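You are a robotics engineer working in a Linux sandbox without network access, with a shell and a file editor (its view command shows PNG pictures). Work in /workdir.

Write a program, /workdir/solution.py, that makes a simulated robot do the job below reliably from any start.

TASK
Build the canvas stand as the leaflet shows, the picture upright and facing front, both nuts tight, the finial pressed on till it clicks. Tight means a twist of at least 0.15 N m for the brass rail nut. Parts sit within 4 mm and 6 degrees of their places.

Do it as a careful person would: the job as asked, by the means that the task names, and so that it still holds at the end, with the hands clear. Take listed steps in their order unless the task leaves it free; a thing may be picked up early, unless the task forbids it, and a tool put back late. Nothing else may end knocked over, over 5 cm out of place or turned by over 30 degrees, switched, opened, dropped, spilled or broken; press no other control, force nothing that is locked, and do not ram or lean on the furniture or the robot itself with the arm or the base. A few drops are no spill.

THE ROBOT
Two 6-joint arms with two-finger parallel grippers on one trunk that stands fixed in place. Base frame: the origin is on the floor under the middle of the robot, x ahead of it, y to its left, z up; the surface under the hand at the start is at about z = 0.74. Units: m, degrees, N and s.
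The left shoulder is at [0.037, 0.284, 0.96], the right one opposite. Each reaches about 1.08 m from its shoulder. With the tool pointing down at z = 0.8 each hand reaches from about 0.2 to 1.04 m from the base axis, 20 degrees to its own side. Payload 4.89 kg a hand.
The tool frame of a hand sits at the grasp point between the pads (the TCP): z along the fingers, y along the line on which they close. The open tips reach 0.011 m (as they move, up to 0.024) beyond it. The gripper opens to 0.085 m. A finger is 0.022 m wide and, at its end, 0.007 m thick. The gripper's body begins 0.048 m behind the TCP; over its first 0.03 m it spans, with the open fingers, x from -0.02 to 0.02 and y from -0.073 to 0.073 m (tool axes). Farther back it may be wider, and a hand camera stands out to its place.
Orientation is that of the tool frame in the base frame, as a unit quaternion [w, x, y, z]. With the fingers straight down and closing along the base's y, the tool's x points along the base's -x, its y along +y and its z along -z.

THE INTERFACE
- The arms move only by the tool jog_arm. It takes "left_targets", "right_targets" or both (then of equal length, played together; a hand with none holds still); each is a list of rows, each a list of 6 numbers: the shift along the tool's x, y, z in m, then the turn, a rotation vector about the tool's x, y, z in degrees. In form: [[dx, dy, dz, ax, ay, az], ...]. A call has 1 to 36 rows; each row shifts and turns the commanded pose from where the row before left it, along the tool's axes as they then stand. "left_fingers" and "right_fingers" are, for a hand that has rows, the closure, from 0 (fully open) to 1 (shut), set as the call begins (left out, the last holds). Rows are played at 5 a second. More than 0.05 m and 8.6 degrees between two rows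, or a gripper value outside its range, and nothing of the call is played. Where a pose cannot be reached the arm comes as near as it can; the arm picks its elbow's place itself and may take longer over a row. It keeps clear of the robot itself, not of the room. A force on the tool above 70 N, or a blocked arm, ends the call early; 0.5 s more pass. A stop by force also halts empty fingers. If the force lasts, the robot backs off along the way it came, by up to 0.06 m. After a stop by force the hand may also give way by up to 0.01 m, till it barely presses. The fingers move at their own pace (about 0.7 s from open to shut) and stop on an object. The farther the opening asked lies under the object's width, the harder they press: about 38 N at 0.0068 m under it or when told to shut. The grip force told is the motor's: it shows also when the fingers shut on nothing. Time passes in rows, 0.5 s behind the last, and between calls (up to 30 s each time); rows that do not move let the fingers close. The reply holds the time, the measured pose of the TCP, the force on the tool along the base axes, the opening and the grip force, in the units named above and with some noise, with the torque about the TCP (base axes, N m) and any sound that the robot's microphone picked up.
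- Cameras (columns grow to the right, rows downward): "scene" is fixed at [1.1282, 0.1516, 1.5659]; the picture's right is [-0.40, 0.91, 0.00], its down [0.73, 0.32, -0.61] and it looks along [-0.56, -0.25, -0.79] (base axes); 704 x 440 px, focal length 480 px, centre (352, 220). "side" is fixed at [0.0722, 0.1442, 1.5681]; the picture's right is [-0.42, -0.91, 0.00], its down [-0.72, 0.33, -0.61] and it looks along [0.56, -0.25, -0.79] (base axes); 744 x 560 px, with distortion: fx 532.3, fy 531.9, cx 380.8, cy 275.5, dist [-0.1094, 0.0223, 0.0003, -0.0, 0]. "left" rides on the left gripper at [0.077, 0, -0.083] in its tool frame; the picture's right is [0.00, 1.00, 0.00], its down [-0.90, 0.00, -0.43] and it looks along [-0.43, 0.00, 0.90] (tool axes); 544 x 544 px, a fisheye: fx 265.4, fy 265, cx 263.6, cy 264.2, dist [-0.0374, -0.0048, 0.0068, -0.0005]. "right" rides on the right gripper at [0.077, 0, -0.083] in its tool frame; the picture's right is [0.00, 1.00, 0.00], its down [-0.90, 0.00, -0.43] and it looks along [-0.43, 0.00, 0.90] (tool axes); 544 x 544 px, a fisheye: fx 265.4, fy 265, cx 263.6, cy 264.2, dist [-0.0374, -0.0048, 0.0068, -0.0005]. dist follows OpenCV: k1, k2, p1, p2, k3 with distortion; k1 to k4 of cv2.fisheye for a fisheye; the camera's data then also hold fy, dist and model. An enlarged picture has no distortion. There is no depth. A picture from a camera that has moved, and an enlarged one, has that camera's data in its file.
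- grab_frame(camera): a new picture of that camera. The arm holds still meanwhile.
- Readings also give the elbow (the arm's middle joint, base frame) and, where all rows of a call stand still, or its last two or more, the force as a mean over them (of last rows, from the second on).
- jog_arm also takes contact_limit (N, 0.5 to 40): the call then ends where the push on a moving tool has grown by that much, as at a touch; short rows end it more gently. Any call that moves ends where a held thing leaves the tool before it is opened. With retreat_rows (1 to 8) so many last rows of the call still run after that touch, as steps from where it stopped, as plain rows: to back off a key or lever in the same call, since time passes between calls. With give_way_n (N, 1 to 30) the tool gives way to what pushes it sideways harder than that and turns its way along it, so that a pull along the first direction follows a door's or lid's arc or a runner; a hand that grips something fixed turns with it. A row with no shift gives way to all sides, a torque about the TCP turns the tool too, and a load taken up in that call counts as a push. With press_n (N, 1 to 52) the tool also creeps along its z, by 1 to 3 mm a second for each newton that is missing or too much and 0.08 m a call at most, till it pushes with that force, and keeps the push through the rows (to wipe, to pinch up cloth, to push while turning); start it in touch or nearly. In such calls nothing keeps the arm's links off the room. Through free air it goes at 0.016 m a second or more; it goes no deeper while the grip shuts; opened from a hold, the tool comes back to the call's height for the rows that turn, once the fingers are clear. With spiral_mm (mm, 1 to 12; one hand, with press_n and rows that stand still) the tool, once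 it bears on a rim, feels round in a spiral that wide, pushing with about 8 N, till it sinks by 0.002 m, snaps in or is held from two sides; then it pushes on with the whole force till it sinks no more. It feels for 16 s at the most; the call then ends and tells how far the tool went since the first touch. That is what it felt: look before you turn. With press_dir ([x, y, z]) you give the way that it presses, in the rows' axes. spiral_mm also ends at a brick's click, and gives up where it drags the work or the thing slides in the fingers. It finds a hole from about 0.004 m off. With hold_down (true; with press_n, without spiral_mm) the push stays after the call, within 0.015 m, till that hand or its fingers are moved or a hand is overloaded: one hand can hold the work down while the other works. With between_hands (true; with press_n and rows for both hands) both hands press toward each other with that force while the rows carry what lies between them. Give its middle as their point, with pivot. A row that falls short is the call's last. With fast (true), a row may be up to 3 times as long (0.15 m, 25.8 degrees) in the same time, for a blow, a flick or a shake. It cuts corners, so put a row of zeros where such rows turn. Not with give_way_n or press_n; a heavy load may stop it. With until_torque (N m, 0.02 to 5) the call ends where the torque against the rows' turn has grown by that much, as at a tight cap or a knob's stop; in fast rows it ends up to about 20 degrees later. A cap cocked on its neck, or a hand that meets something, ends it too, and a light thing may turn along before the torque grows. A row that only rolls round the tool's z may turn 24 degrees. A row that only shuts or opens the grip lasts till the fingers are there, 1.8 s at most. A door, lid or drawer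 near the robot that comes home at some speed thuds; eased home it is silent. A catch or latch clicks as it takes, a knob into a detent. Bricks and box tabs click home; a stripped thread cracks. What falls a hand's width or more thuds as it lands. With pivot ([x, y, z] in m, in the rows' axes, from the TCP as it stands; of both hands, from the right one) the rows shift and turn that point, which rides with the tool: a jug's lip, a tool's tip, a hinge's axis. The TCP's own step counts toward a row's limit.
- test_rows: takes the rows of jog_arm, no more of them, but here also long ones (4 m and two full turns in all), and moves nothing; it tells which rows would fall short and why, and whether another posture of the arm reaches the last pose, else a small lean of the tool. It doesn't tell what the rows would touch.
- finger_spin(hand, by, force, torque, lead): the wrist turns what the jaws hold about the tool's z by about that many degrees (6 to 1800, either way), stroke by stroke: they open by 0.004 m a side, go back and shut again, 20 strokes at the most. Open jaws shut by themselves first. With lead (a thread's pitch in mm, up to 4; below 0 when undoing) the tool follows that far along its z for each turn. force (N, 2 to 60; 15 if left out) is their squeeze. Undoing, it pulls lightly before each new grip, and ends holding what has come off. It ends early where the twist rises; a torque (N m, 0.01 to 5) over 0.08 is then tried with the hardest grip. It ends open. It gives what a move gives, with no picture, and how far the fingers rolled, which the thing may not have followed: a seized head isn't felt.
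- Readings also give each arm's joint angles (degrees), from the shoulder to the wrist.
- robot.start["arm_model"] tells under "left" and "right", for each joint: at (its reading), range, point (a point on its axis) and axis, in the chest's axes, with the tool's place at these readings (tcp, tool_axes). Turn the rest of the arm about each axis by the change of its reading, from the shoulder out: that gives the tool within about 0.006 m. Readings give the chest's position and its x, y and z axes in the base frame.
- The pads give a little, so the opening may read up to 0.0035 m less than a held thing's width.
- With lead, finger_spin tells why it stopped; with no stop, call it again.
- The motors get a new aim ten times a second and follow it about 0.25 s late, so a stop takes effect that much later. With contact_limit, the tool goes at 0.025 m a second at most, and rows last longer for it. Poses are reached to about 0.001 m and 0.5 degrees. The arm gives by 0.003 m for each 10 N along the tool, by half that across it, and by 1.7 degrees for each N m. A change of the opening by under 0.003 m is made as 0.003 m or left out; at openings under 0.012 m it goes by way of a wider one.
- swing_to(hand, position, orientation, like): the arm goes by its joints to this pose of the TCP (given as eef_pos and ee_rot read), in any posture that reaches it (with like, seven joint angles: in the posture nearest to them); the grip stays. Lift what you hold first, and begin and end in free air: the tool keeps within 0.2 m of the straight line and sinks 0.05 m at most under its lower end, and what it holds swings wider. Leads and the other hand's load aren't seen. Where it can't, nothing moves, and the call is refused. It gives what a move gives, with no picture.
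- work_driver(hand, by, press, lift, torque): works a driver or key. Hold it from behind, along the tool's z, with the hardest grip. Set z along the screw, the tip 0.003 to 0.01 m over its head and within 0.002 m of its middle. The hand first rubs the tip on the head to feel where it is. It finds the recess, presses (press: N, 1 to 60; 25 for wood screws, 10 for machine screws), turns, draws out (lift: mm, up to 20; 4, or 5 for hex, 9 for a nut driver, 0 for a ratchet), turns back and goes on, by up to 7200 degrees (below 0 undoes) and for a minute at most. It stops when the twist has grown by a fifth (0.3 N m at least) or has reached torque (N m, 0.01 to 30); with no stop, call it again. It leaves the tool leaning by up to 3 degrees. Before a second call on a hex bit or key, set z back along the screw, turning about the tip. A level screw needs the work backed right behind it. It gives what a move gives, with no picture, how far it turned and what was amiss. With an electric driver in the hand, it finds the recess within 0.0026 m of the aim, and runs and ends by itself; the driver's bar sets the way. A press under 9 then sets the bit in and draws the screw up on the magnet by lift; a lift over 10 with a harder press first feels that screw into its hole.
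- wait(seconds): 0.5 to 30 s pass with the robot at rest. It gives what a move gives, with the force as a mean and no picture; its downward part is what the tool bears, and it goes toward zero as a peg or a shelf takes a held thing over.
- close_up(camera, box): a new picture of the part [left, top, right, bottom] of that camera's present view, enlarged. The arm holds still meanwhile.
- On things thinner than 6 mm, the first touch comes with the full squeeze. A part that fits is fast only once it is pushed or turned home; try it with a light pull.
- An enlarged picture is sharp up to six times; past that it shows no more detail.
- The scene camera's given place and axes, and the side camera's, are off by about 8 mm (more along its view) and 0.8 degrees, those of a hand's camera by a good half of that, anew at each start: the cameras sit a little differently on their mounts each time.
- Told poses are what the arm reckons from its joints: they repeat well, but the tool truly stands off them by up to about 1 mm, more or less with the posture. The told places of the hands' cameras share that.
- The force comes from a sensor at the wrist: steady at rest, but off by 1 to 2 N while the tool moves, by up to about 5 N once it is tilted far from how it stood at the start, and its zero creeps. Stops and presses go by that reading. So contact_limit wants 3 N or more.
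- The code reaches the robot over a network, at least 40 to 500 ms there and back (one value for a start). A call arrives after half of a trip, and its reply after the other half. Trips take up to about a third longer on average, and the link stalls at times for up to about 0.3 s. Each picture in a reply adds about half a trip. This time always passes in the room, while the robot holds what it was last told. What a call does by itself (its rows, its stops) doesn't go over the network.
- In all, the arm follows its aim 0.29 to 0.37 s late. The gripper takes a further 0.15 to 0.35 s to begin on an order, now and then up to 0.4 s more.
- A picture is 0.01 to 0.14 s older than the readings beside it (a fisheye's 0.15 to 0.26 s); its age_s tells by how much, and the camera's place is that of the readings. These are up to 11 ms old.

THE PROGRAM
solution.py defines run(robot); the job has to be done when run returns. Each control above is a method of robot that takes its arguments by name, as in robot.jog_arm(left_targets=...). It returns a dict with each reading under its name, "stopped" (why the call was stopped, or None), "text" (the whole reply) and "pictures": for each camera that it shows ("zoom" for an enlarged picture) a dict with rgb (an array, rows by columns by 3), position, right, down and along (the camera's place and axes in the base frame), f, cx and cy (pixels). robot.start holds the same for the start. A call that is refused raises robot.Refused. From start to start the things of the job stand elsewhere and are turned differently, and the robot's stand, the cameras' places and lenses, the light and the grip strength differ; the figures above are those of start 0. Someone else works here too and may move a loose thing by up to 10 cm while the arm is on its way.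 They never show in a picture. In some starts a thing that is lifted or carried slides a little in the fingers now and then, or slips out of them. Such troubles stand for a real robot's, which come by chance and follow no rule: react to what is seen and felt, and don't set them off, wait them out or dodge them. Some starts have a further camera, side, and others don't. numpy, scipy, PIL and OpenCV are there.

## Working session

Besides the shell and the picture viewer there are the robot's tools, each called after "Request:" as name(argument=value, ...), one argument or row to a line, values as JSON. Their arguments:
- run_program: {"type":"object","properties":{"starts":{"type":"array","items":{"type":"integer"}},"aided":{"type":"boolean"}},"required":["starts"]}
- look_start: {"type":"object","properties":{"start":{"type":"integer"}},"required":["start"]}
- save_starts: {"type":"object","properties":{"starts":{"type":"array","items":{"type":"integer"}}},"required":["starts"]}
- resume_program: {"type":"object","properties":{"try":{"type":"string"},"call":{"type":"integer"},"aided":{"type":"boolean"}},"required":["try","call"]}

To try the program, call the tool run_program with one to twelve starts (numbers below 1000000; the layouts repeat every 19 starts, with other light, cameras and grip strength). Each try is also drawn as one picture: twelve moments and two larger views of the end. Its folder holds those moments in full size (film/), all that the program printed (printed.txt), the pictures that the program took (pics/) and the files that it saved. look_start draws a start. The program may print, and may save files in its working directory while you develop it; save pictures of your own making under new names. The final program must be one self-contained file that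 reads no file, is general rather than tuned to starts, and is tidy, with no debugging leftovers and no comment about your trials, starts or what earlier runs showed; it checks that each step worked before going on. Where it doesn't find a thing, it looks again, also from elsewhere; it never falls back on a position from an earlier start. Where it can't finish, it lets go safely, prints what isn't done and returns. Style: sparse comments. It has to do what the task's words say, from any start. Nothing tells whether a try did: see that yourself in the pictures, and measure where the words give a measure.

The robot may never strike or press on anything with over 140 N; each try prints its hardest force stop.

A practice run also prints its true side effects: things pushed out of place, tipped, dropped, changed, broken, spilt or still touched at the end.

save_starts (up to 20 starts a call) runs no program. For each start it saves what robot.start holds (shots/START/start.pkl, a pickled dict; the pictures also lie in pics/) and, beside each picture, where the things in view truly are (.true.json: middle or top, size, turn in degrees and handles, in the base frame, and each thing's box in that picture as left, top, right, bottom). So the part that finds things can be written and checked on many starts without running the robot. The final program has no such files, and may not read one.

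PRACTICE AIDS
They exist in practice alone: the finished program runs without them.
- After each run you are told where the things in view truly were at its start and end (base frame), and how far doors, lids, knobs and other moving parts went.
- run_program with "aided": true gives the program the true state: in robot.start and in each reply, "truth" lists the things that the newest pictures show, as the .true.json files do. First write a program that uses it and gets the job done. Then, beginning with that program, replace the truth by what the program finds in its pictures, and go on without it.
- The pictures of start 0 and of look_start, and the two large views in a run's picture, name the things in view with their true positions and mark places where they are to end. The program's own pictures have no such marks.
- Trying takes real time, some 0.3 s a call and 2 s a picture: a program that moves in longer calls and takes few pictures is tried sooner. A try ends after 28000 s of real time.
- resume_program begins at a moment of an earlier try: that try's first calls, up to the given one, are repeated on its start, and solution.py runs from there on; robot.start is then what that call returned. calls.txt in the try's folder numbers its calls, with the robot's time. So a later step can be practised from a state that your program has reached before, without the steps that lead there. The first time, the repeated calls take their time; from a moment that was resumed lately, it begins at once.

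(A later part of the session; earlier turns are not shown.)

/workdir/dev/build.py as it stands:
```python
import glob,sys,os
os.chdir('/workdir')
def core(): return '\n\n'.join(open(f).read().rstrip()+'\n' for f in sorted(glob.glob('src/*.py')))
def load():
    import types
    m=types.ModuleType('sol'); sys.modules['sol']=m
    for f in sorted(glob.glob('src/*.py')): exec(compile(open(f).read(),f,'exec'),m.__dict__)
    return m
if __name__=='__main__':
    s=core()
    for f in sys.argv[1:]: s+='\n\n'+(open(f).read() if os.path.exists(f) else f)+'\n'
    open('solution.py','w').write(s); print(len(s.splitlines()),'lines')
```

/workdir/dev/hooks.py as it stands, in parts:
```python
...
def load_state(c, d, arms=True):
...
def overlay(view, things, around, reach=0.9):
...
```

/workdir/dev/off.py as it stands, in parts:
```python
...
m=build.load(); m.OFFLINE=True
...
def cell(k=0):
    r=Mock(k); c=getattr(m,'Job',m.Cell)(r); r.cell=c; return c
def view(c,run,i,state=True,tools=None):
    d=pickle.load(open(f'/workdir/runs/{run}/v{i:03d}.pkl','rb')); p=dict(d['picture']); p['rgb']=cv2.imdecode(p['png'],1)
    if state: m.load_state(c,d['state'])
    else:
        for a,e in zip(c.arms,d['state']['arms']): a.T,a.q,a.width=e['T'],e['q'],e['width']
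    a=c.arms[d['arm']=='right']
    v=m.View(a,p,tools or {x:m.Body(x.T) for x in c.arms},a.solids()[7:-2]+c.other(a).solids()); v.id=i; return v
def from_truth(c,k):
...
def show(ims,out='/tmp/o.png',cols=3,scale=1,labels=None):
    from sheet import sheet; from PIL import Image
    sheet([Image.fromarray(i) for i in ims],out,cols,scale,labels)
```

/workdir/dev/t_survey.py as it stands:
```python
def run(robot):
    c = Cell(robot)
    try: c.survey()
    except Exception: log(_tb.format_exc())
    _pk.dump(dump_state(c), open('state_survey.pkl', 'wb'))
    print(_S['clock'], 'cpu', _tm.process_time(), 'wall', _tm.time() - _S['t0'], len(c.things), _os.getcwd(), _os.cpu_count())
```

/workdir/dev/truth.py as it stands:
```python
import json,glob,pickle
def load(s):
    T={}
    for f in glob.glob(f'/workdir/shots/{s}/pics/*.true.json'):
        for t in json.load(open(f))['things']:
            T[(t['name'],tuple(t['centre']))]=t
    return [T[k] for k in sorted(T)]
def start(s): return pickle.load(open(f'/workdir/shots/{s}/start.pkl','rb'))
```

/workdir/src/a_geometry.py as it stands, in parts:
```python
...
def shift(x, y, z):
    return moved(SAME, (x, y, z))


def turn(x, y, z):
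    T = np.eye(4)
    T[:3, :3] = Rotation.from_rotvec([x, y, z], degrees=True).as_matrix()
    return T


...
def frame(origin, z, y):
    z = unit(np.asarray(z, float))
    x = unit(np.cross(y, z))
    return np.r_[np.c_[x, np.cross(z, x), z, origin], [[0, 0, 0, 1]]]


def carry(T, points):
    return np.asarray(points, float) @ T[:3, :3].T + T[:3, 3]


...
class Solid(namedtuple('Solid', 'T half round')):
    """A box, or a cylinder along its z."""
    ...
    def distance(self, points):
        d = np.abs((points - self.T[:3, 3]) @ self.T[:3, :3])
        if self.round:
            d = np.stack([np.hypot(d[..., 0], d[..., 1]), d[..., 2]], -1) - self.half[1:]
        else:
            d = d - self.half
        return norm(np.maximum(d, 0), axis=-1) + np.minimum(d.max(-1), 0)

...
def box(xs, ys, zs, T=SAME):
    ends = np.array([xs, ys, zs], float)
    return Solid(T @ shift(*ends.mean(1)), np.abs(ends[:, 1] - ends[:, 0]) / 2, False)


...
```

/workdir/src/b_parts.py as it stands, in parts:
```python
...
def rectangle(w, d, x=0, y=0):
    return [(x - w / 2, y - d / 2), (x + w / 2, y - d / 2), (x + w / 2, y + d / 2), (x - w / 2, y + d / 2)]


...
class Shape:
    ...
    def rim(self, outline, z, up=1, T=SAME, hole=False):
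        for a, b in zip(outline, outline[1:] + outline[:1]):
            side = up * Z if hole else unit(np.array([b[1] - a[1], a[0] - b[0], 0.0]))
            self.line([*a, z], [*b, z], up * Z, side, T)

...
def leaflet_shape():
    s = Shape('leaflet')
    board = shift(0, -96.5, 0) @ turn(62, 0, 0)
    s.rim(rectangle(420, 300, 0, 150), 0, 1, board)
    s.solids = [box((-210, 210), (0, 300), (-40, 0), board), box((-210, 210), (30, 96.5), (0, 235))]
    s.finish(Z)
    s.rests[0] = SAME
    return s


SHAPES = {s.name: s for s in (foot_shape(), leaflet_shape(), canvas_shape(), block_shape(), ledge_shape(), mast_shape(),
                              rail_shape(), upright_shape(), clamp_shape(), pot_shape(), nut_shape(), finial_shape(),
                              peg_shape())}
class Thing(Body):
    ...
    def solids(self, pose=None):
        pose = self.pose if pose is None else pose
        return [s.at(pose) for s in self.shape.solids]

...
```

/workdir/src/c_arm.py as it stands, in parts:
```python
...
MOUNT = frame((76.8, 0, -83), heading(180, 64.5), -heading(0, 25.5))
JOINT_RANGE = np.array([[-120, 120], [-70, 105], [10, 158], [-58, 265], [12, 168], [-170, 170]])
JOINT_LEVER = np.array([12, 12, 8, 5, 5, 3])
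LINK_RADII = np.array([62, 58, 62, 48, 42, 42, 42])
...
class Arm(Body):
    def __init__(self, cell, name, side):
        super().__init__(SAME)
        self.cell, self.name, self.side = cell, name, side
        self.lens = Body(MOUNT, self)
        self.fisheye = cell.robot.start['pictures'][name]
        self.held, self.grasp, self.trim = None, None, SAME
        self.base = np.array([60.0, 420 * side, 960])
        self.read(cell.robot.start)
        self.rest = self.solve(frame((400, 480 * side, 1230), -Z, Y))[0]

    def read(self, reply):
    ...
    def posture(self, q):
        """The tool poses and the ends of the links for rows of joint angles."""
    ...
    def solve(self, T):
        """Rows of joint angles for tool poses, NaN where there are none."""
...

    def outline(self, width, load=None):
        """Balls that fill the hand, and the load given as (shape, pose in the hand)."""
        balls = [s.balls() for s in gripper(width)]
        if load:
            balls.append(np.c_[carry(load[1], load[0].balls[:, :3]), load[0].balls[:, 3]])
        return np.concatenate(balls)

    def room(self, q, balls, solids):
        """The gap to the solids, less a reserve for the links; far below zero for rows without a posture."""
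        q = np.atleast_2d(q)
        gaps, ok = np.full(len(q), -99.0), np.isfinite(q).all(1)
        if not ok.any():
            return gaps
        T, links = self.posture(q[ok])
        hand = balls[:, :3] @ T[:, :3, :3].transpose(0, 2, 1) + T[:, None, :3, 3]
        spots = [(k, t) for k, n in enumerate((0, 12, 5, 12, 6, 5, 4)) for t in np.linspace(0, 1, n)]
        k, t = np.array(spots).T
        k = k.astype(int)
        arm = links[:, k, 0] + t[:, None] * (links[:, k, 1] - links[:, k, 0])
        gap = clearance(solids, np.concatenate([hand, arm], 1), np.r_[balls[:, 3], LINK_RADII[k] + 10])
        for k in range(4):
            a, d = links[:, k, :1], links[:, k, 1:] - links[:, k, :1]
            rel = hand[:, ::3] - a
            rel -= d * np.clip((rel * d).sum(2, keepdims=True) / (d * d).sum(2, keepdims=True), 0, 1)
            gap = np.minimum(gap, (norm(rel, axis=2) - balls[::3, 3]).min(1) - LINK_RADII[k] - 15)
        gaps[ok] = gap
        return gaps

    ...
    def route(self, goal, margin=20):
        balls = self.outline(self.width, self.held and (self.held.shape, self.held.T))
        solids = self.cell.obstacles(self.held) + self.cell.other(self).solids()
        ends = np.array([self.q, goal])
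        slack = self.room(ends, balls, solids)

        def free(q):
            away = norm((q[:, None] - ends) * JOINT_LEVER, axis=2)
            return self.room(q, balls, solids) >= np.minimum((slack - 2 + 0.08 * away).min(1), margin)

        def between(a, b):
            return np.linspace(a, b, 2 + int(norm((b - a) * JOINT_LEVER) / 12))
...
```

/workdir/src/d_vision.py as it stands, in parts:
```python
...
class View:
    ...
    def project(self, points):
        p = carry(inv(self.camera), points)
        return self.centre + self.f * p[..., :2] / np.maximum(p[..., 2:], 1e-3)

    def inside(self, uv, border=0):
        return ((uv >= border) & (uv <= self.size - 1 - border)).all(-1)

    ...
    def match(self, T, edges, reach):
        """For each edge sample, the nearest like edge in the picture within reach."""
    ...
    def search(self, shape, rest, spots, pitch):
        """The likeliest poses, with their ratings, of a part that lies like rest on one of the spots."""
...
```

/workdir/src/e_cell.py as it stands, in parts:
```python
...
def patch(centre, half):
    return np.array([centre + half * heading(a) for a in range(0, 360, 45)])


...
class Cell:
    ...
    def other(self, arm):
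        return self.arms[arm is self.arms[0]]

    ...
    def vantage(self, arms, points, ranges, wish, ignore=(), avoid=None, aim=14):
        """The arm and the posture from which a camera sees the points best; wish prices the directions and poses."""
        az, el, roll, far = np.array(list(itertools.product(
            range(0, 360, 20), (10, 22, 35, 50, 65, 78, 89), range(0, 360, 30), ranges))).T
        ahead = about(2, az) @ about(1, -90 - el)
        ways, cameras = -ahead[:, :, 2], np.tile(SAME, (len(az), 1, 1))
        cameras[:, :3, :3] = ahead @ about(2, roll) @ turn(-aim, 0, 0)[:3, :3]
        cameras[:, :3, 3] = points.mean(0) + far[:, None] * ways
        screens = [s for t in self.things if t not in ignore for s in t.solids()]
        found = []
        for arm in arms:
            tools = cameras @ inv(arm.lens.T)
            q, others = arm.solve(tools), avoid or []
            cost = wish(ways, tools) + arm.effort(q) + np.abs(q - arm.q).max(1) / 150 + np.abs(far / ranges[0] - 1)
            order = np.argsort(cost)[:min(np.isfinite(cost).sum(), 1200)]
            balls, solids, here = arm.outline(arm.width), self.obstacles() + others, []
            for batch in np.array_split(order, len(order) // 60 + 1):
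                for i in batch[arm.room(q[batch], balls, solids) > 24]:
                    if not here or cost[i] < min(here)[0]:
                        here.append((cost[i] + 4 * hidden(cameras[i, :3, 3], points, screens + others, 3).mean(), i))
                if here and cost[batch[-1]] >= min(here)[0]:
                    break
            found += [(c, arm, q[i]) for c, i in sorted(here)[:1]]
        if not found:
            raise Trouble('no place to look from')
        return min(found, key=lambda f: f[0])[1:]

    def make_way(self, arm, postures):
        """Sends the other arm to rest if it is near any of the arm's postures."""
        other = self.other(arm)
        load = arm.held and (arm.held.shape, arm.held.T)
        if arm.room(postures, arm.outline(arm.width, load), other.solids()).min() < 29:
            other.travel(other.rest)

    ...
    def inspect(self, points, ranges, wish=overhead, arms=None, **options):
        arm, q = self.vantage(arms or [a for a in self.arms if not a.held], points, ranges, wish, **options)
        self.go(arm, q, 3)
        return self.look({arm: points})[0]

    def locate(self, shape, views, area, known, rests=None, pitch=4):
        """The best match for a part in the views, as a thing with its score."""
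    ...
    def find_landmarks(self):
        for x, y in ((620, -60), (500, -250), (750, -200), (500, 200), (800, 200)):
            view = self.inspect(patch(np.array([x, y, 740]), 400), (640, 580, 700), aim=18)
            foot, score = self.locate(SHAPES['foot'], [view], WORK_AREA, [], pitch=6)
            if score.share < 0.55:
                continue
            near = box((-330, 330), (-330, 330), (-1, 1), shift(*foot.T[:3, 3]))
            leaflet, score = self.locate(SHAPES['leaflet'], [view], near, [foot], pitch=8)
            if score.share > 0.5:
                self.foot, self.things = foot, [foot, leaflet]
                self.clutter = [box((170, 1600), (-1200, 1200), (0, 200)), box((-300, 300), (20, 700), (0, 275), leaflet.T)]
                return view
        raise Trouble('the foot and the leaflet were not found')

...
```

```bash
cd /workdir && python3 - <<'E'
import pickle,re,collections
d=pickle.load(open('runs/011_start5/self.pkl','rb'))
C=collections.Counter(re.sub(r'[-\d.]+','#',t) for _,_,_,t in d)
for k,v in C.most_common(12): print(v,k[:600].replace('\n',' | '))
for a,qs,o,t in d[:14]: print(a,qs[-1].round(),t[:300].replace('\n',' | '))
E
```

```text
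230 every row is in reach
12 left hand would fall short: row #, #, #, #, # (row #: the arm would meet the other arm; short by # m and # degrees; no clear posture reaches the last pose from here)
9 right hand would fall short: row # (row #: the arm would meet the other arm; short by # m and # degrees; no clear posture reaches the last pose from here; it does with the tool turned by [#, #, #] degrees about the base axes)
8 left hand would fall short: row # (row #: the arm would meet the other arm; short by # m and # degrees; no clear posture reaches the last pose from here; it does with the tool turned by [#, #, #] degrees about the base axes)
6 left hand would fall short: row #, # (row #: the arm would meet the other arm; short by # m and # degrees; no clear posture reaches the last pose from here; it does with the tool turned by [#, #, #] degrees about the base axes)
6 left hand would fall short: row #, #, #, # (row #: the arm would meet the other arm; short by # m and # degrees; no clear posture reaches the last pose from here)
6 right hand would fall short: row #, # (row #: the arm would meet the other arm; short by # m and # degrees; no clear posture reaches the last pose from here; it does with the tool turned by [#, #, #] degrees about the base axes)
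6 right hand would fall short: row #, #, #, # (row #: the arm would meet the other arm; short by # m and # degrees; no clear posture reaches the last pose from here)
5 right hand would fall short: row #, #, # (row #: the arm would meet the other arm; short by # m and # degrees; no clear posture reaches the last pose from here; it does with the tool turned by [#, #, #] degrees about the base axes)
4 right hand would fall short: row #, #, # (row #: the arm would meet the other arm; short by # m and # degrees; no clear posture reaches the last pose from here)
3 left hand would fall short: row #, #, # (row #: the arm would meet the other arm; short by # m and # degrees; no clear posture reaches the last pose from here; it does with the tool turned by [#, #, #] degrees about the base axes)
3 right hand would fall short: row #, #, #, # (row #: the arm would meet the robot's body; short by # m and # degrees; no clear posture reaches the last pose from here)
left [  3.  52.  63.  58. 103. 145.] every row is in reach
left [ 63.  66.  76. 196. 154. -66.] every row is in reach
left [ 69.  37.  67.  71. 125. 127.] left hand would fall short: row 34, 35, 36 (row 34: the arm would meet the other arm; short by 0.005 m and 1.0 degrees; no clear posture reaches the last pose from here; it does with the tool turned by [-15.0, -15.0, -21.0] degrees about the base axes)
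left [ 34.  11. 141. 181.  34. 127.] every row is in reach
left [ 64.  24.  78. 118.  97.  84.] left hand would fall short: row 35, 36 (row 35: the arm would meet the other arm; short by 0.025 m and 1.0 degrees; no clear posture reaches the last pose from here; it does with the tool turned by [-14.0, -6.0, -2.0] degrees about the base axes)
left [ 60.  24.  55.  79.  87. 167.] left hand would fall short: row 36 (row 36: the arm would meet the other arm; short by 0.019 m and 2.0 degrees; no clear posture reaches the last pose from here; it does with the tool turned by [-14.0, -4.0, 1.0] degrees about the base axes)
left [ 36.  46.  64. 177.  48. 108.] every row is in reach
left [  62.   47.   94.   79.  138. -125.] every row is in reach
left [  71.   31.   72.  101.  133. -135.] left hand would fall short: row 32, 33, 34, 35, 36 (row 32: the arm would meet the other arm; short by 0.021 m and 4.0 degrees; no clear posture reaches the last pose from here; it does with the tool turned by [-10.0, -3.0, -10.0] degrees about the base axes)
left [  68.   59.   54.  113.   89. -114.] left hand would fall short: row 34, 35, 36 (row 34: the arm would meet the other arm; short by 0.006 m and 1.0 degrees; no clear posture reaches the last pose from here)
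left [  70.   33.   78.  122.  133. -109.] left hand would fall short: row 33, 34, 35, 36 (row 33: the arm would meet the other arm; short by 0.007 m and 1.0 degrees; no clear posture reaches the last pose from here; it does with the tool turned by [-6.0, -11.0, -8.0] degrees about the base axes)
left [ 64.   1. 142. 162. 115.  47.] every row is in reach
left [-22. -17. 137.  98.  32. 130.] every row is in reach
left [ 61.  14. 147. 178. 139. -78.] every row is in reach
```

```bash
cd /workdir && cat > /tmp/a.py <<'E'
import sys,re; sys.path.insert(0,'/workdir/dev')
from off import *
d=pickle.load(open('runs/011_start5/self.pkl','rb')); c=cell(5)
res=[]
for a,qs,oq,t in d:
    arm=c.arms[a=='right']; o=c.other(arm)
    g=re.search(r'\(row (\d+): ([^;]*);',t)
    k=int(g[1])-1 if g else 36
    balls=arm.outline(85); so=o.solids(oq,85)
    r1=arm.room(qs,balls,so); r2=arm.room(qs,balls,m.ROBOT); r0=arm.room(qs,balls,[])
    if g:
        T,L=arm.posture(qs[k]); 
        # closest link pair
        best=[]
        for i,(p,q) in enumerate(L[0]):
            P=np.linspace(p,q,30)
            for j,s in enumerate(so[:7]): best.append((s.distance(P).min()-m.LINK_RADII[i],i,j))
        print(a[0],qs[k].round(),g[2][14:],'other %.0f %.0f robot %.0f %.0f self %.0f'%(r1[k-1],r1[k],r2[k-1],r2[k],r0[k]),'%.0f %d %d'%min(best),'elbow',L[0,1,1].round(),'tcp',T[0,:3,3].round())
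    else: res.append((r1.min(),r2.min(),r0.min()))
res=np.array(res); print(np.sort(res,0)[:12])
E
python3 /tmp/a.py | sort -k1,1 | cut -c1-200 | head -125
```

```text
 [ -22.4  -53.8  -22.4]]
 [ -22.6  -54.5  -22.6]
 [ -24.3  -66.5  -24.3]
 [ -28.6  -72.8  -28.6]
 [ -30.1  -86.   -30.1]
 [ -31.8  -90.4  -31.8]
 [ -35.8  -92.5  -35.8]
 [ -37.9  -94.6  -37.9]
 [ -39.4  -95.1  -39.4]
 [ -40.5 -105.5  -40.5]
 [ -52.3 -105.7  -52.3]
[[ -54.1 -113.7  -54.1]
l [  46.   49.  144.  249.  104. -144.] meet the robot's body other 30 30 robot 1 -6 self 30 252 2 2 elbow [ 186.   94. 1239.] tcp [345.  22. 808.]
l [  50.  -17.  129.  150.  148. -109.] meet the robot's body other 19 13 robot 19 13 self 13 270 6 2 elbow [-127.  429. 1366.] tcp [ 366.  161. 1179.]
l [  57.   26.   39.   64.   90. -167.] meet the other arm other 30 8 robot 30 30 self 30 52 6 2 elbow [  43.  191. 1343.] tcp [ 287. -189. 1270.]
l [  59.   25.   74.   98.  128. -123.] meet the other arm other 27 -3 robot 30 30 self 30 7 6 2 elbow [  33.  194. 1345.] tcp [ 410. -143. 1087.]
l [  60.   45.   37.   94.   80. -138.] meet the other arm other 29 0 robot -27 -41 self 30 10 5 2 elbow [  88.   90. 1260.] tcp [ 320. -396. 1103.]
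l [  60.   49.  118.  210.  146. -107.] meet the robot's body other 23 18 robot -25 -43 self 18 201 6 0 elbow [ 103.   73. 1238.] tcp [408. -42. 825.]
l [  61.   28.   79.  118.  129. -103.] meet the other arm other 21 -5 robot 30 23 self 30 5 6 1 elbow [  36.  177. 1334.] tcp [ 418. -192. 1052.]
l [  61.   42.   27.   73.  116. -139.] meet the other arm other 23 -12 robot -21 -35 self 30 -3 5 2 elbow [  76.  106. 1278.] tcp [ 405. -259. 1208.]
l [  62.   54.   56.  111.   89. -110.] meet the other arm other 30 -2 robot -40 -57 self 30 20 6 0 elbow [ 100.   51. 1208.] tcp [ 320. -364.  830.]
l [  63.   39.   78.  128.  103. -149.] meet the other arm other 19 -17 robot -20 -32 self 30 -7 6 1 elbow [  57.  117. 1288.] tcp [ 330. -297.  897.]
l [  65.   33.   32.   45.  113. -156.] meet the other arm other -14 -49 robot 6 -1 self 30 -39 6 2 elbow [  32.  152. 1316.] tcp [ 277. -146. 1237.]
l [  8.  19.  86. 103. 153.  28.] meet the robot's body other 6 3 robot 6 3 self 3 387 2 2 elbow [ 177.  264. 1362.] tcp [ 678.  413. 1147.]
l [ 48.  15. 113. 134. 147.  53.] meet the robot's body other 10 8 robot 10 8 self 8 181 6 1 elbow [  30.  247. 1371.] tcp [ 469.   68. 1015.]
l [ 48.  24. 105. 127. 152.  29.] meet the robot's body other 6 3 robot 6 3 self 3 166 6 1 elbow [  72.  199. 1348.] tcp [501.  45. 984.]
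l [ 48.  63.  41.  47.  33. -58.] meet the other arm other 28 -3 robot 30 30 self 30 174 6 0 elbow [ 207.   46. 1155.] tcp [ 275. -331.  907.]
l [ 49.  49. 130. 230.  75. 115.] meet the robot's body other 30 30 robot 0 -13 self 30 252 2 2 elbow [ 166.   89. 1241.] tcp [ 288. -141.  783.]
l [ 51.  16.  99. 152.  28. -60.] meet the other arm other 9 -24 robot 30 30 self 30 108 6 2 elbow [  28.  242. 1368.] tcp [ 183. -280. 1170.]
l [ 53.  59.  80. 223.  50. -20.] meet the other arm other 26 -12 robot 24 12 self 30 94 6 0 elbow [ 172.   47. 1178.] tcp [ 325. -404.  959.]
l [ 57.  54.  14.  42.  64. 144.] meet the other arm other -7 -41 robot -14 -29 self 30 49 5 2 elbow [ 128.   57. 1212.] tcp [ 234. -300. 1121.]
l [ 58.  43.  63. 104.  90.  71.] meet the other arm other 30 4 robot -13 -27 self 30 69 5 1 elbow [  98.  101. 1270.] tcp [ 351. -295.  917.]
l [ 58.  70.  39. 111. 147.  55.] meet the robot's body other 11 9 robot 6 -10 self 9 60 5 0 elbow [ 155.    9. 1109.] tcp [ 583. -283.  854.]
l [ 59.  22.  74.  94. 134. 136.] meet the other arm other 25 -3 robot 28 24 self 24 7 6 2 elbow [  24.  214. 1355.] tcp [ 425. -111. 1141.]
l [ 59.  34.  66. 138.  86.  70.] meet the other arm other 29 -3 robot 4 -6 self 30 27 6 2 elbow [  62.  144. 1311.] tcp [ 362. -388. 1107.]
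l [ 59.  41.  37.  77.  90. -55.] meet the other arm other 30 5 robot -16 -30 self 30 15 5 2 elbow [  83.  109. 1280.] tcp [ 329. -300. 1115.]
l [ 60.  23.  85.  50. 156. -95.] meet the robot's body other 10 5 robot 10 5 self 5 59 6 1 elbow [  26.  205. 1350.] tcp [ 393.   23. 1091.]
l [ 60.  24.  55.  79.  87. 167.] meet the other arm other 28 1 robot 30 30 self 30 11 6 2 elbow [  26.  204. 1349.] tcp [ 260. -220. 1183.]
l [ 60.  30.  68. 120.  91. -42.] meet the other arm other 30 2 robot 22 14 self 30 12 5 2 elbow [  44.  168. 1328.] tcp [ 333. -327. 1088.]
l [ 60.  32.  43.  48.  92. -62.] meet the other arm other 28 -0 robot 11 2 self 30 9 5 2 elbow [  55.  154. 1319.] tcp [ 244. -146. 1157.]
l [ 60.  35.  53.  91. 134.  29.] meet the other arm other 30 5 robot 2 -10 self 30 15 6 2 elbow [  65.  139. 1308.] tcp [ 465. -206. 1152.]
l [ 60.  35.  57. 100.  91. -22.] meet the other arm other 30 10 robot 0 -11 self 30 19 5 2 elbow [  64.  138. 1307.] tcp [ 332. -311. 1065.]
l [ 60.  38.  39.  66. 101. -21.] meet the other arm other 23 -9 robot -11 -23 self 30 1 5 2 elbow [  70.  123. 1293.] tcp [ 328. -228. 1126.]
l [ 61.  23.  79. 117.  97.  80.] meet the other arm other 12 -16 robot 30 30 self 30 -6 6 2 elbow [  19.  209. 1352.] tcp [ 312. -253. 1071.]
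l [ 61.  28.  86. 129.  92. 106.] meet the other arm other 11 -19 robot 30 25 self 30 33 6 1 elbow [  34.  180. 1336.] tcp [ 295. -268.  969.]
l [ 61.  59.  70. 179. 149. 101.] meet the other arm other 22 -13 robot -29 -48 self 20 -3 6 0 elbow [ 116.   34. 1178.] tcp [ 525. -271.  927.]
l [ 62.  15.  72.  67. 144. -13.] meet the other arm other -7 -29 robot -7 -10 self -10 -19 6 2 elbow [  -8.  255. 1370.] tcp [ 375.  -35. 1221.]
l [ 62.  21.  64.  96. 115.  34.] meet the other arm other 6 -27 robot 30 30 self 30 -18 6 2 elbow [   9.  221. 1357.] tcp [ 350. -200. 1198.]
l [ 62.  28.  36.  62. 107. -88.] meet the other arm other 30 4 robot 30 23 self 30 14 6 2 elbow [  34.  177. 1334.] tcp [ 309. -179. 1265.]
l [ 62.  37.  62. 113. 128.  89.] meet the other arm other 19 -6 robot -8 -19 self 30 4 6 1 elbow [  59.  130. 1300.] tcp [ 447. -263. 1079.]
l [ 62.  40.  54. 101. 101. -96.] meet the other arm other 29 3 robot -19 -32 self 30 13 5 1 elbow [  67.  114. 1285.] tcp [ 356. -323. 1037.]
l [ 62.  59.  51.  42. 148. 120.] meet the other arm other 18 -16 robot -36 -52 self 14 -6 6 0 elbow [ 111.   35. 1181.] tcp [ 431. -120.  909.]
l [ 62.  68.  54. 165. 137. -65.] meet the other arm other -12 -17 robot -25 -42 self -12 -7 6 0 elbow [ 123.    8. 1121.] tcp [ 528. -367.  866.]
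l [ 62.  70.  53. 163. 141.  90.] meet the other arm other 16 -23 robot -26 -42 self 28 -13 6 0 elbow [ 123.    2. 1106.] tcp [ 528. -357.  845.]
l [ 63.  18.  67.  94. 124.  14.] meet the other arm other -0 -28 robot 30 30 self 30 -18 6 2 elbow [  -4.  241. 1364.] tcp [ 353. -161. 1212.]
l [ 63.  34.  68.  71. 123. 118.] meet the other arm other 9 -25 robot 4 -5 self 30 -15 6 1 elbow [  43.  148. 1314.] tcp [ 329. -116. 1008.]
l [ 63.  48.  40.  87. 112. -35.] meet the other arm other 23 -5 robot -41 -56 self 30 4 5 1 elbow [  83.   76. 1244.] tcp [ 392. -312. 1027.]
l [ 63.  52.  44.  83.  96. 133.] meet the other arm other 23 -6 robot -44 -61 self 30 6 5 1 elbow [  91.   59. 1222.] tcp [ 314. -311.  923.]
l [ 63.  56.  29.  59. 106.  -4.] meet the other arm other 25 -11 robot -46 -63 self 30 -1 5 1 elbow [  96.   43. 1197.] tcp [ 330. -264.  979.]
l [ 63.  57.  34.  66.  97. -78.] meet the other arm other 25 -8 robot -46 -62 self 30 2 5 1 elbow [  98.   40. 1192.] tcp [ 303. -283.  925.]
l [ 64.  40.  84. 194. 104. 102.] meet the other arm other 4 -26 robot -25 -36 self 30 17 6 1 elbow [  54.  113. 1285.] tcp [ 361. -380. 1077.]
l [ 64.  60.  93. 225. 143.  55.] meet the robot's body other 19 17 robot -53 -70 self 17 98 6 0 elbow [  95.   27. 1170.] tcp [ 423. -202.  869.]
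l [ 65.  39.  78.  70. 128. -38.] meet the other arm other 4 -25 robot -19 -30 self 6 -15 6 1 elbow [  48.  121. 1292.] tcp [303. -65. 911.]
l [ 65.  43.  65. 117. 110.  53.] meet the other arm other -1 -39 robot -37 -50 self 30 -29 6 1 elbow [  58.   97. 1268.] tcp [ 350. -322.  932.]
l [ 65.  56.  65. 165. 129. 120.] meet the other arm other -4 -42 robot -54 -72 self 30 -32 6 1 elbow [  86.   44. 1199.] tcp [ 459. -377.  935.]
l [ 65.  58.  26.  85.  94. 120.] meet the other arm other -4 -39 robot -60 -78 self 30 -29 5 1 elbow [  84.   36. 1187.] tcp [ 311. -405.  994.]
l [ 65.  63.  21.  10. 119.  56.] meet the other arm other 3 -29 robot -57 -74 self -1 -19 5 1 elbow [  93.   17. 1150.] tcp [ 292. -127. 1037.]
l [ 65.  65.  76. 214.  90. -24.] meet the other arm other -10 -32 robot -54 -70 self 30 -5 6 0 elbow [  96.   13. 1141.] tcp [ 314. -448.  866.]
l [ 66.  38.  66. 101. 126. -87.] meet the other arm other -21 -59 robot -19 -29 self 30 -49 6 1 elbow [  42.  123. 1293.] tcp [ 365. -243.  992.]
l [ 66.  38. 100. 205. 111.  56.] meet the other arm other 17 14 robot -19 -28 self 30 74 6 1 elbow [  42.  123. 1294.] tcp [ 335. -305. 1009.]
l [ 67.  36.  77. 127. 105.  56.] meet the other arm other -24 -55 robot -7 -15 self 30 -45 6 1 elbow [  31.  137. 1305.] tcp [ 294. -309.  949.]
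l [ 67.  59.  42.  76. 122.  69.] meet the other arm other -21 -61 robot -70 -90 self 30 -51 5 1 elbow [  72.   32. 1181.] tcp [ 343. -277.  879.]
l [ 68.  74.  71. 212. 108. -78.] meet the robot's body other 12 30 robot -60 -77 self 30 45 6 0 elbow [  87.   -9. 1081.] tcp [ 342. -421.  765.]
r [  33.   30.   82.  161.  148. -115.] meet the robot's body other 8 5 robot 8 5 self 5 298 6 2 elbow [ 165. -189. 1328.] tcp [ 720.  -81. 1169.]
r [  47.   56.   60.  143.  149. -103.] meet the robot's body other 9 5 robot 9 5 self 5 195 5 0 elbow [ 202.  -69. 1197.] tcp [699. 148. 962.]
r [  55.   35.   70.  107.   68. -157.] meet the other arm other 30 5 robot 10 -0 self 30 89 6 1 elbow [  85. -142. 1309.] tcp [296. 309. 991.]
r [  60.   26.   59.   19.  120. -122.] meet the other arm other 19 -1 robot 19 15 self 15 9 6 2 elbow [  34. -192. 1343.] tcp [ 264.  -49. 1202.]
r [  62.   36.   80.  112.   92. -168.] meet the other arm other 12 2 robot -5 -15 self 30 17 6 1 elbow [  55. -136. 1305.] tcp [271. 246. 888.]
r [  63.   15.   74.   88.   85. -157.] meet the other arm other -2 -19 robot 30 30 self 30 -9 6 2 elbow [ -14. -260. 1371.] tcp [ 189.  186. 1138.]
r [  63.   38.   38.   86.  105. -149.] meet the other arm other -2 -31 robot -15 -25 self 30 -22 5 2 elbow [  58. -124. 1295.] tcp [ 357.  307. 1179.]
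r [  64.   30.   79.  108.  119. -118.] meet the other arm other 1 -31 robot 22 15 self 30 -21 6 1 elbow [  28. -169. 1328.] tcp [338. 198. 985.]
r [  64.   40.   54.   85.  104. -145.] meet the other arm other 15 -17 robot -23 -35 self 30 -7 5 1 elbow [  58. -113. 1285.] tcp [ 316.  267. 1012.]
r [  78.   42.  103.  211.  138. -112.] meet the other arm other 27 10 robot -28 -28 self 24 126 6 1 elbow [ -16. -112. 1274.] tcp [247. 253. 972.]
r [ 47.  40. 101. 194.  33. -40.] meet the other arm other 26 -2 robot 30 25 self 30 172 6 0 elbow [ 148. -126. 1285.] tcp [286. 309. 978.]
r [ 49.  16.  92. 168.  41. -34.] meet the other arm other 15 -17 robot 30 30 self 30 95 6 2 elbow [  31. -242. 1369.] tcp [ 261.  299. 1251.]
r [ 50.  52. 119. 228. 124. -33.] meet the robot's body other 8 6 robot 4 -24 self 6 246 2 2 elbow [ 167.  -73. 1220.] tcp [452.  53. 803.]
r [ 51.  17. 106. 114. 147.  71.] meet the robot's body other 9 6 robot 9 6 self 6 146 6 1 elbow [  29. -239. 1367.] tcp [ 446.  -50. 1010.]
r [ 53.  44. 146. 227. 111.  39.] meet the robot's body other 30 30 robot -13 -28 self 30 269 2 2 elbow [ 127. -103. 1268.] tcp [290. -38. 763.]
r [ 55.  17.  73. 114.  73. 143.] meet the other arm other 30 15 robot 30 30 self 30 46 6 2 elbow [  17. -240. 1367.] tcp [ 292.  272. 1197.]
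r [ 57.  38.  77. 115.  88.  84.] meet the other arm other 28 -4 robot -4 -16 self 30 76 5 1 elbow [  86. -123. 1293.] tcp [329. 263. 885.]
r [ 58.  35.  46.  35. 152.  88.] meet the robot's body other -0 -2 robot -0 -8 self -2 30 6 2 elbow [  75. -138. 1307.] tcp [ 460.   62. 1215.]
r [ 58.  38.  37.   2. 128. 145.] meet the other arm other -1 -6 robot -6 -17 self -6 26 6 2 elbow [  81. -125. 1295.] tcp [ 328.  -16. 1245.]
r [ 58.  53.  69.  81.  67. -42.] meet the robot's body other 30 30 robot -16 -30 self 30 45 6 0 elbow [ 125.  -60. 1216.] tcp [191. 210. 773.]
r [ 59.  18.  72.  78. 119. -60.] meet the other arm other 23 -10 robot 25 24 self 24 0 6 2 elbow [   9. -235. 1364.] tcp [ 342.   84. 1133.]
r [ 59.  20.  77. 126. 146. -96.] meet the other arm other 11 -18 robot 18 14 self 14 -8 6 2 elbow [  15. -227. 1360.] tcp [ 469.  134. 1250.]
r [ 60.  50.  28.  18. 105. -51.] meet the other arm other 10 7 robot -26 -42 self 7 27 5 2 elbow [ 107.  -69. 1232.] tcp [ 283.   96. 1107.]
r [ 61.  18.  63.  32. 123. -78.] meet the other arm other 6 -20 robot 29 29 self 29 -10 6 2 elbow [   2. -240. 1365.] tcp [ 268.  -41. 1222.]
r [ 61.  22.  82. 106.  87. -97.] meet the other arm other 22 -1 robot 30 30 self 30 9 6 2 elbow [  16. -214. 1354.] tcp [ 246.  222. 1025.]
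r [ 61.  22. 137. 169. 116. 151.] meet the robot's body other 30 30 robot 5 -7 self 30 265 6 1 elbow [  16. -213. 1354.] tcp [244. -25. 789.]
r [ 61.  32.  45.  74.  89. 149.] meet the other arm other 18 -13 robot 13 5 self 30 -4 5 2 elbow [  47. -158. 1322.] tcp [ 276.  254. 1165.]
r [ 61.  35.  63.  94. 112. -58.] meet the other arm other 29 3 robot 0 -10 self 30 13 6 1 elbow [  55. -141. 1309.] tcp [ 365.  231. 1028.]
r [ 62.  21.  74. 139. 115. -62.] meet the other arm other 7 -20 robot 30 30 self 30 -10 6 2 elbow [  10. -221. 1357.] tcp [ 393.  271. 1234.]
r [ 62.  54.  54.  82.  82. -83.] meet the other arm other -1 -28 robot -41 -57 self 30 8 6 0 elbow [  99.  -52. 1210.] tcp [239. 277. 830.]
r [ 63.   8. 101. 174.  88. -20.] meet the other arm other 12 -15 robot 27 8 self 30 89 6 2 elbow [ -37. -305. 1381.] tcp [ 246.  260. 1241.]
r [ 63.  16.  74.  85. 128. -43.] meet the other arm other -16 -35 robot -1 -3 self -3 -25 6 2 elbow [  -8. -250. 1368.] tcp [ 345.  100. 1165.]
r [ 63.  31.  36.  31. 106.  96.] meet the other arm other -3 -35 robot 17 10 self 30 -26 6 2 elbow [  35. -164. 1325.] tcp [ 236.   76. 1235.]
r [ 63.  56.  61.  95. 126. 101.] meet the other arm other 11 -26 robot -47 -63 self 30 -16 6 0 elbow [  96.  -43. 1197.] tcp [392. 217. 798.]
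r [ 63.  56.  65. 123. 133.  20.] meet the other arm other 8 -35 robot -48 -65 self 30 -25 6 0 elbow [  95.  -42. 1196.] tcp [444. 276. 819.]
r [ 64.  32. 107. 192. 100.  56.] meet the other arm other 30 11 robot 9 1 self 30 100 6 1 elbow [  37. -155. 1319.] tcp [301. 278. 955.]
r [ 65.  39.  80. 110. 126. -42.] meet the other arm other -8 -40 robot -21 -31 self 1 -30 6 1 elbow [  47. -120. 1291.] tcp [351. 190. 890.]
r [ 65.  40.  88. 127.  83. -72.] meet the other arm other 3 -2 robot -26 -36 self 30 8 6 1 elbow [  50. -114. 1286.] tcp [201. 267. 806.]
r [ 65.  44.  84. 139. 100.  17.] meet the other arm other 8 -19 robot -40 -52 self 30 -8 6 0 elbow [  58.  -95. 1266.] tcp [291. 300. 812.]
r [ 65.  46.  73. 117. 121.  89.] meet the other arm other -1 -42 robot -42 -57 self 30 -32 6 1 elbow [  65.  -86. 1257.] tcp [368. 256. 861.]
r [ 65.  62.  40.  63.  92. 145.] meet the other arm other 3 -27 robot -52 -69 self 30 -17 6 0 elbow [  97.  -21. 1158.] tcp [240. 253. 824.]
r [ 66.  47.  52.  61. 138.  13.] meet the other arm other -8 -43 robot -48 -62 self 28 -33 6 1 elbow [  62.  -82. 1252.] tcp [ 383.  177. 1002.]
r [ 67.  30. 127. 118. 142. -26.] meet the robot's body other -26 -30 robot -26 -38 self -30 234 6 0 elbow [  14. -173. 1330.] tcp [ 249. -119.  792.]
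r [ 68.  19. 147. 156. 147.   7.] meet the robot's body other 12 11 robot -48 -59 self 11 344 6 1 elbow [ -15. -237. 1361.] tcp [ 237. -162.  830.]
r [ 72.  41.  89. 155. 136.  74.] meet the other arm other -11 -12 robot -30 -37 self 29 -2 6 1 elbow [  16. -113. 1282.] tcp [331. 273. 924.]
r [ 73.  44.  93. 171. 159. -74.] meet the robot's body other 5 2 robot -44 -50 self 2 35 6 1 elbow [  14.  -99. 1267.] tcp [350. 214. 964.]
r [57. 21. 47. 70. 87. 77.] meet the other arm other 6 -5 robot 30 30 self 30 55 6 2 elbow [  26. -219. 1357.] tcp [ 273.  184. 1270.]
r [57. 40. 17. 64. 95. 89.] meet the other arm other 30 19 robot -6 -19 self 30 73 6 2 elbow [  96. -114. 1283.] tcp [ 369.  256. 1267.]
r [61. 56. 20. 29. 99. 22.] meet the other arm other 30 2 robot -35 -50 self 30 12 5 2 elbow [ 109.  -45. 1198.] tcp [ 277.  173. 1058.]
```

```bash
cd /workdir && cat > /tmp/a.py <<'E'
import sys,re; sys.path.insert(0,'/workdir/dev')
from off import *
import truth
for k in (0,14):
    print([ (t['name'],t['centre'],t['size'],t['yaw']) for t in truth.load(k) if t['name']=='leaflet'])
ims=[]
for k,vs in ((14,(0,3,4,5,8,9,10)),(0,(11,12,13,14)),(10,(12,))):
    c=cell(k); st=pickle.load(open(f'runs/010_start{k}/state_survey.pkl','rb'))
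    for i in vs:
        m.load_state(c,st); v=view(c,f'010_start{k}',i,False); from_truth(c,k)
        ims.append(m.overlay(v,c.things[1:2],c.things,3))
show(ims,scale=0.55,cols=4)
E
python3 /tmp/a.py | grep -v " view "
```

```text
[('leaflet', [0.6, -0.39, 0.873], [0.42, 0.193, 0.265], -180.0)]
[('leaflet', [0.65, -0.241, 0.873], [0.42, 0.193, 0.265], -180.0)]
```

View /tmp/o.png

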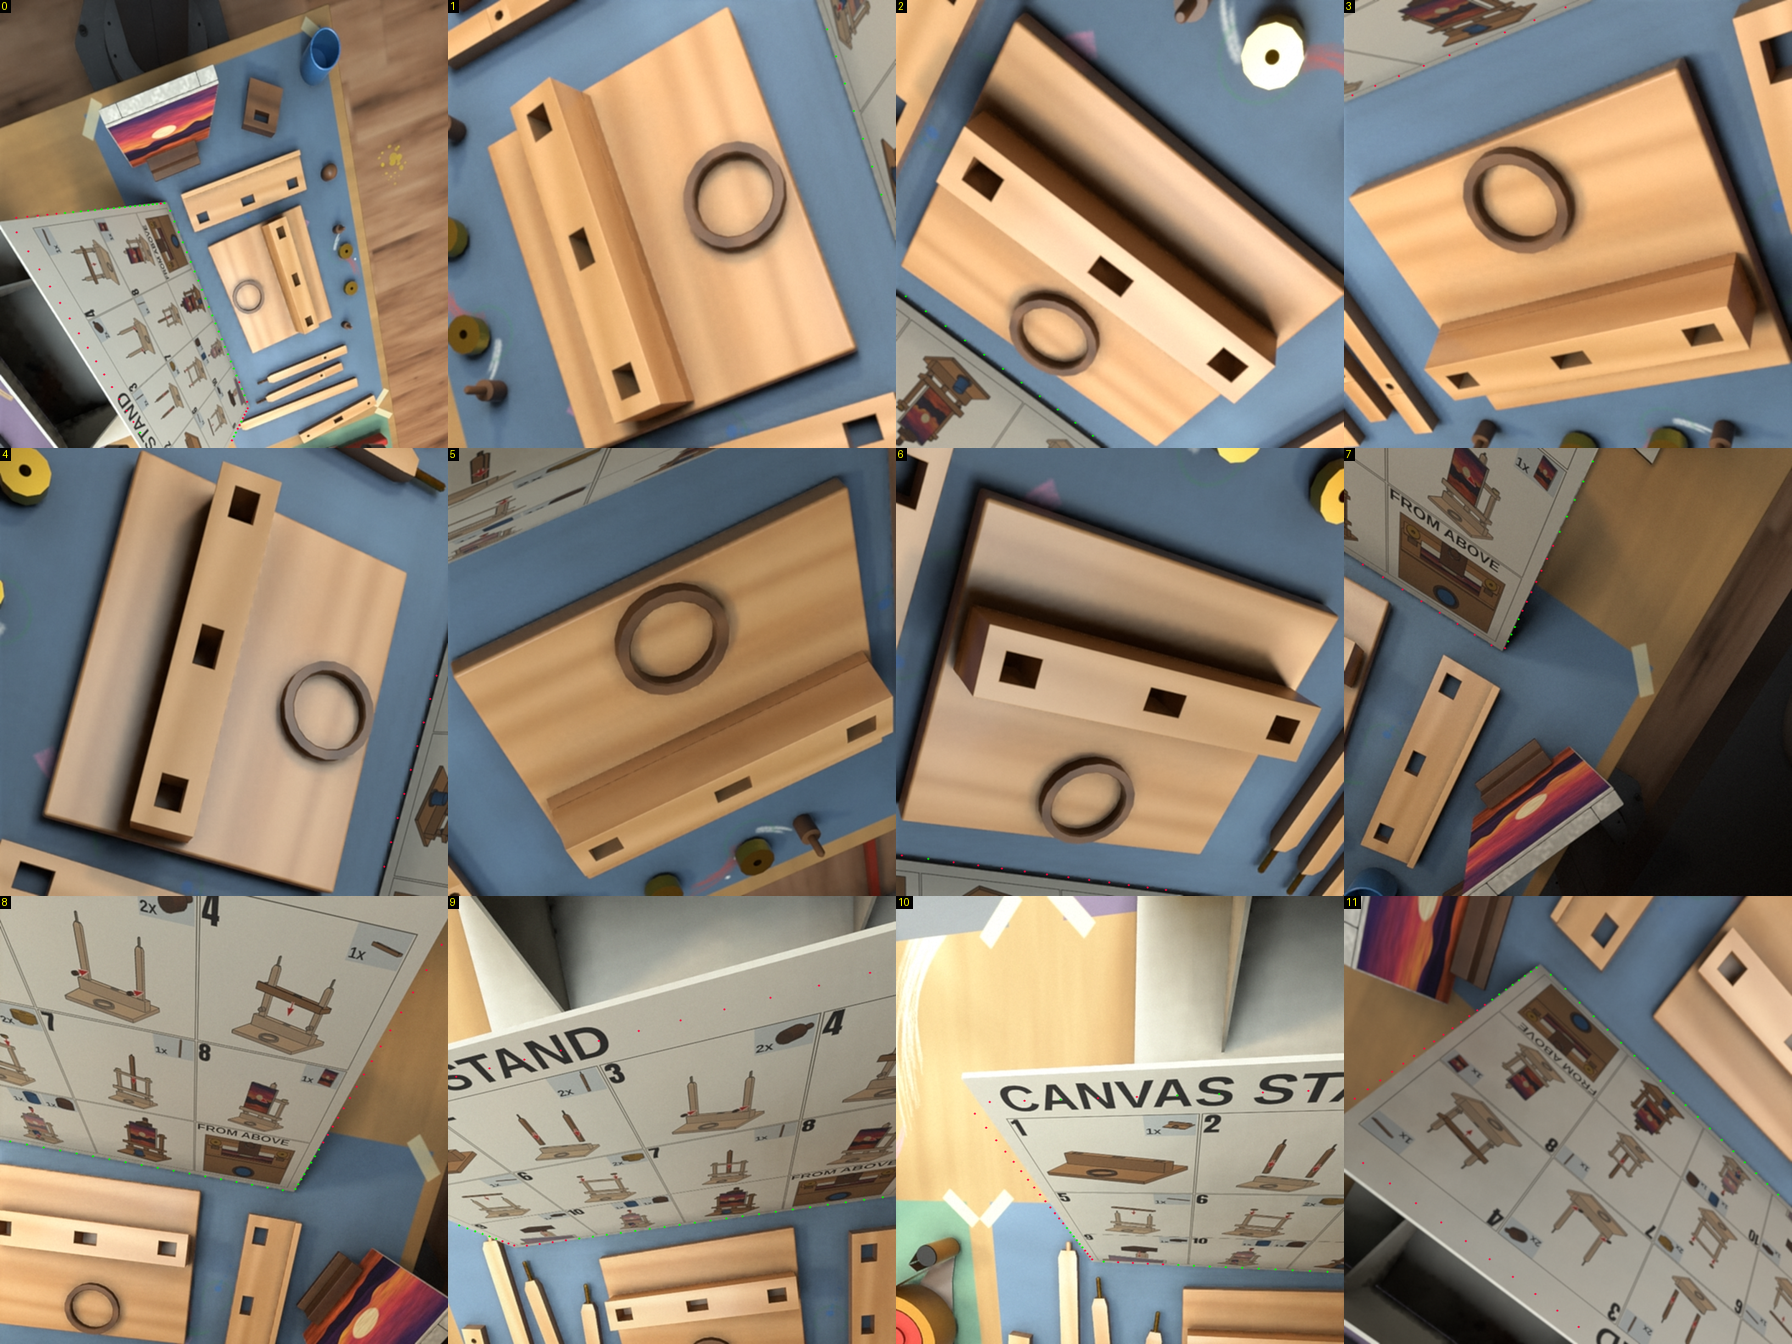

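```bash
cd /workdir && cat > /tmp/a.py <<'E'
import sys,re; sys.path.insert(0,'/workdir/dev')
from off import *
m.log=lambda *a:None
V=[]
for k,vs in ((14,(0,)),(0,(11,12,13,14)),(10,(12,13))):
    c=cell(k); st=pickle.load(open(f'runs/010_start{k}/state_survey.pkl','rb'))
    for i in vs:
        m.load_state(c,st); v=view(c,f'010_start{k}',i,False); from_truth(c,k); V.append((v,c.things[1].pose))
res=[]
for tilt in range(52,64):
  for L in range(290,335,3):
    s=m.Shape('l'); s.rim(m.rectangle(420,L,0,L/2),0,1,m.shift(0,-96.5,0)@m.turn(tilt,0,0)); e=np.array(s.edges); tot=0
    for v,T in V:
        ee=e[v.inside(v.project(m.carry(T,e[:,:3])),6)]
        if len(ee): q=v.match(T,ee,4); tot+=((q.weight>0)*np.exp(-(q.miss/2)**2)).sum()
    res.append((tot,tilt,L))
print(sorted(res)[::-1][:8])
E
python3 /tmp/a.py
```

```text
[(np.float64(270.83123678131824), 61, 308), (np.float64(263.5360276683961), 61, 311), (np.float64(259.90134739286987), 61, 305), (np.float64(256.38224260021366), 60, 305), (np.float64(253.00396192814264), 60, 302), (np.float64(251.46416552391145), 62, 314), (np.float64(250.0818781424777), 62, 311), (np.float64(243.25198047890336), 61, 314)]
```

```bash
cd /workdir && python3 - <<'E'
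import re
def sub(f,a,b):
    s=open(f).read(); assert s.count(a)==1,(f,a,s.count(a)); open(f,'w').write(s.replace(a,b))
sub('src/b_parts.py',"""    s = Shape('leaflet')
    board = shift(0, -96.5, 0) @ turn(62, 0, 0)
    s.rim(rectangle(420, 300, 0, 150), 0, 1, board)
    s.solids = [box((-210, 210), (0, 300), (-40, 0), board), box((-210, 210), (30, 96.5), (0, 235))]""",
"""    s = Shape('leaflet', 1, False)
    board = shift(0, -96.5, 0) @ turn(60.5, 0, 0)
    s.rim(rectangle(420, 306, 0, 153), 0, 1, board)
    s.solids = [box((-210, 210), (0, 306), (-40, 0), board), box((-210, 210), (30, 96.5), (0, 225))]""")
sub('src/c_arm.py',"JOINT_RANGE = np.array([[-120, 120],","JOINT_RANGE = np.array([[-100, 72],")
sub('src/c_arm.py',"LINK_RADII[k] - 15)","LINK_RADII[k] - 30)")
sub('src/c_arm.py',"""    def outline(self""","""    def bulk(self, q=None):
        \"\"\"What the other arm has to keep out of.\"\"\"
        return [Solid(s.T, s.half + 22, s.round) for s in self.solids(q)]

    def outline(self""")
sub('src/c_arm.py',"self.cell.other(self).solids()\n        ends","self.cell.other(self).bulk()\n        ends")
sub('src/c_arm.py',"frame((400, 480 * side, 1230), -Z, Y)","frame((380, 600 * side, 1230), -Z, Y)")
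sub('src/e_cell.py',"q, others = arm.solve(tools), avoid or []","q, others = arm.solve(tools), avoid or self.other(arm).bulk(self.other(arm).rest)")
sub('src/e_cell.py',"other.solids()).min() < 29:","other.bulk()).min() < 20:")
sub('src/e_cell.py',"""            near = box((-330, 330), (-330, 330), (-1, 1), shift(*foot.T[:3, 3]))
            leaflet, score = self.locate(SHAPES['leaflet'], [view], near, [foot], pitch=8)
            if score.share > 0.5:
""","""            view = self.inspect(patch(foot.middle, 620), (640, 580, 700), aim=18)
            near = box((-300, 300), (-300, 300), (-1, 1), shift(*foot.T[:3, 3]))
            leaflet, score = self.locate(SHAPES['leaflet'], [view], near, [foot], pitch=8)
            if score.share > 0.4 and score.worst > 0.1 and score.count > 30:
""")
E
python3 dev/build.py dev/hooks.py dev/t_survey.py
```

```text
1181 lines
```

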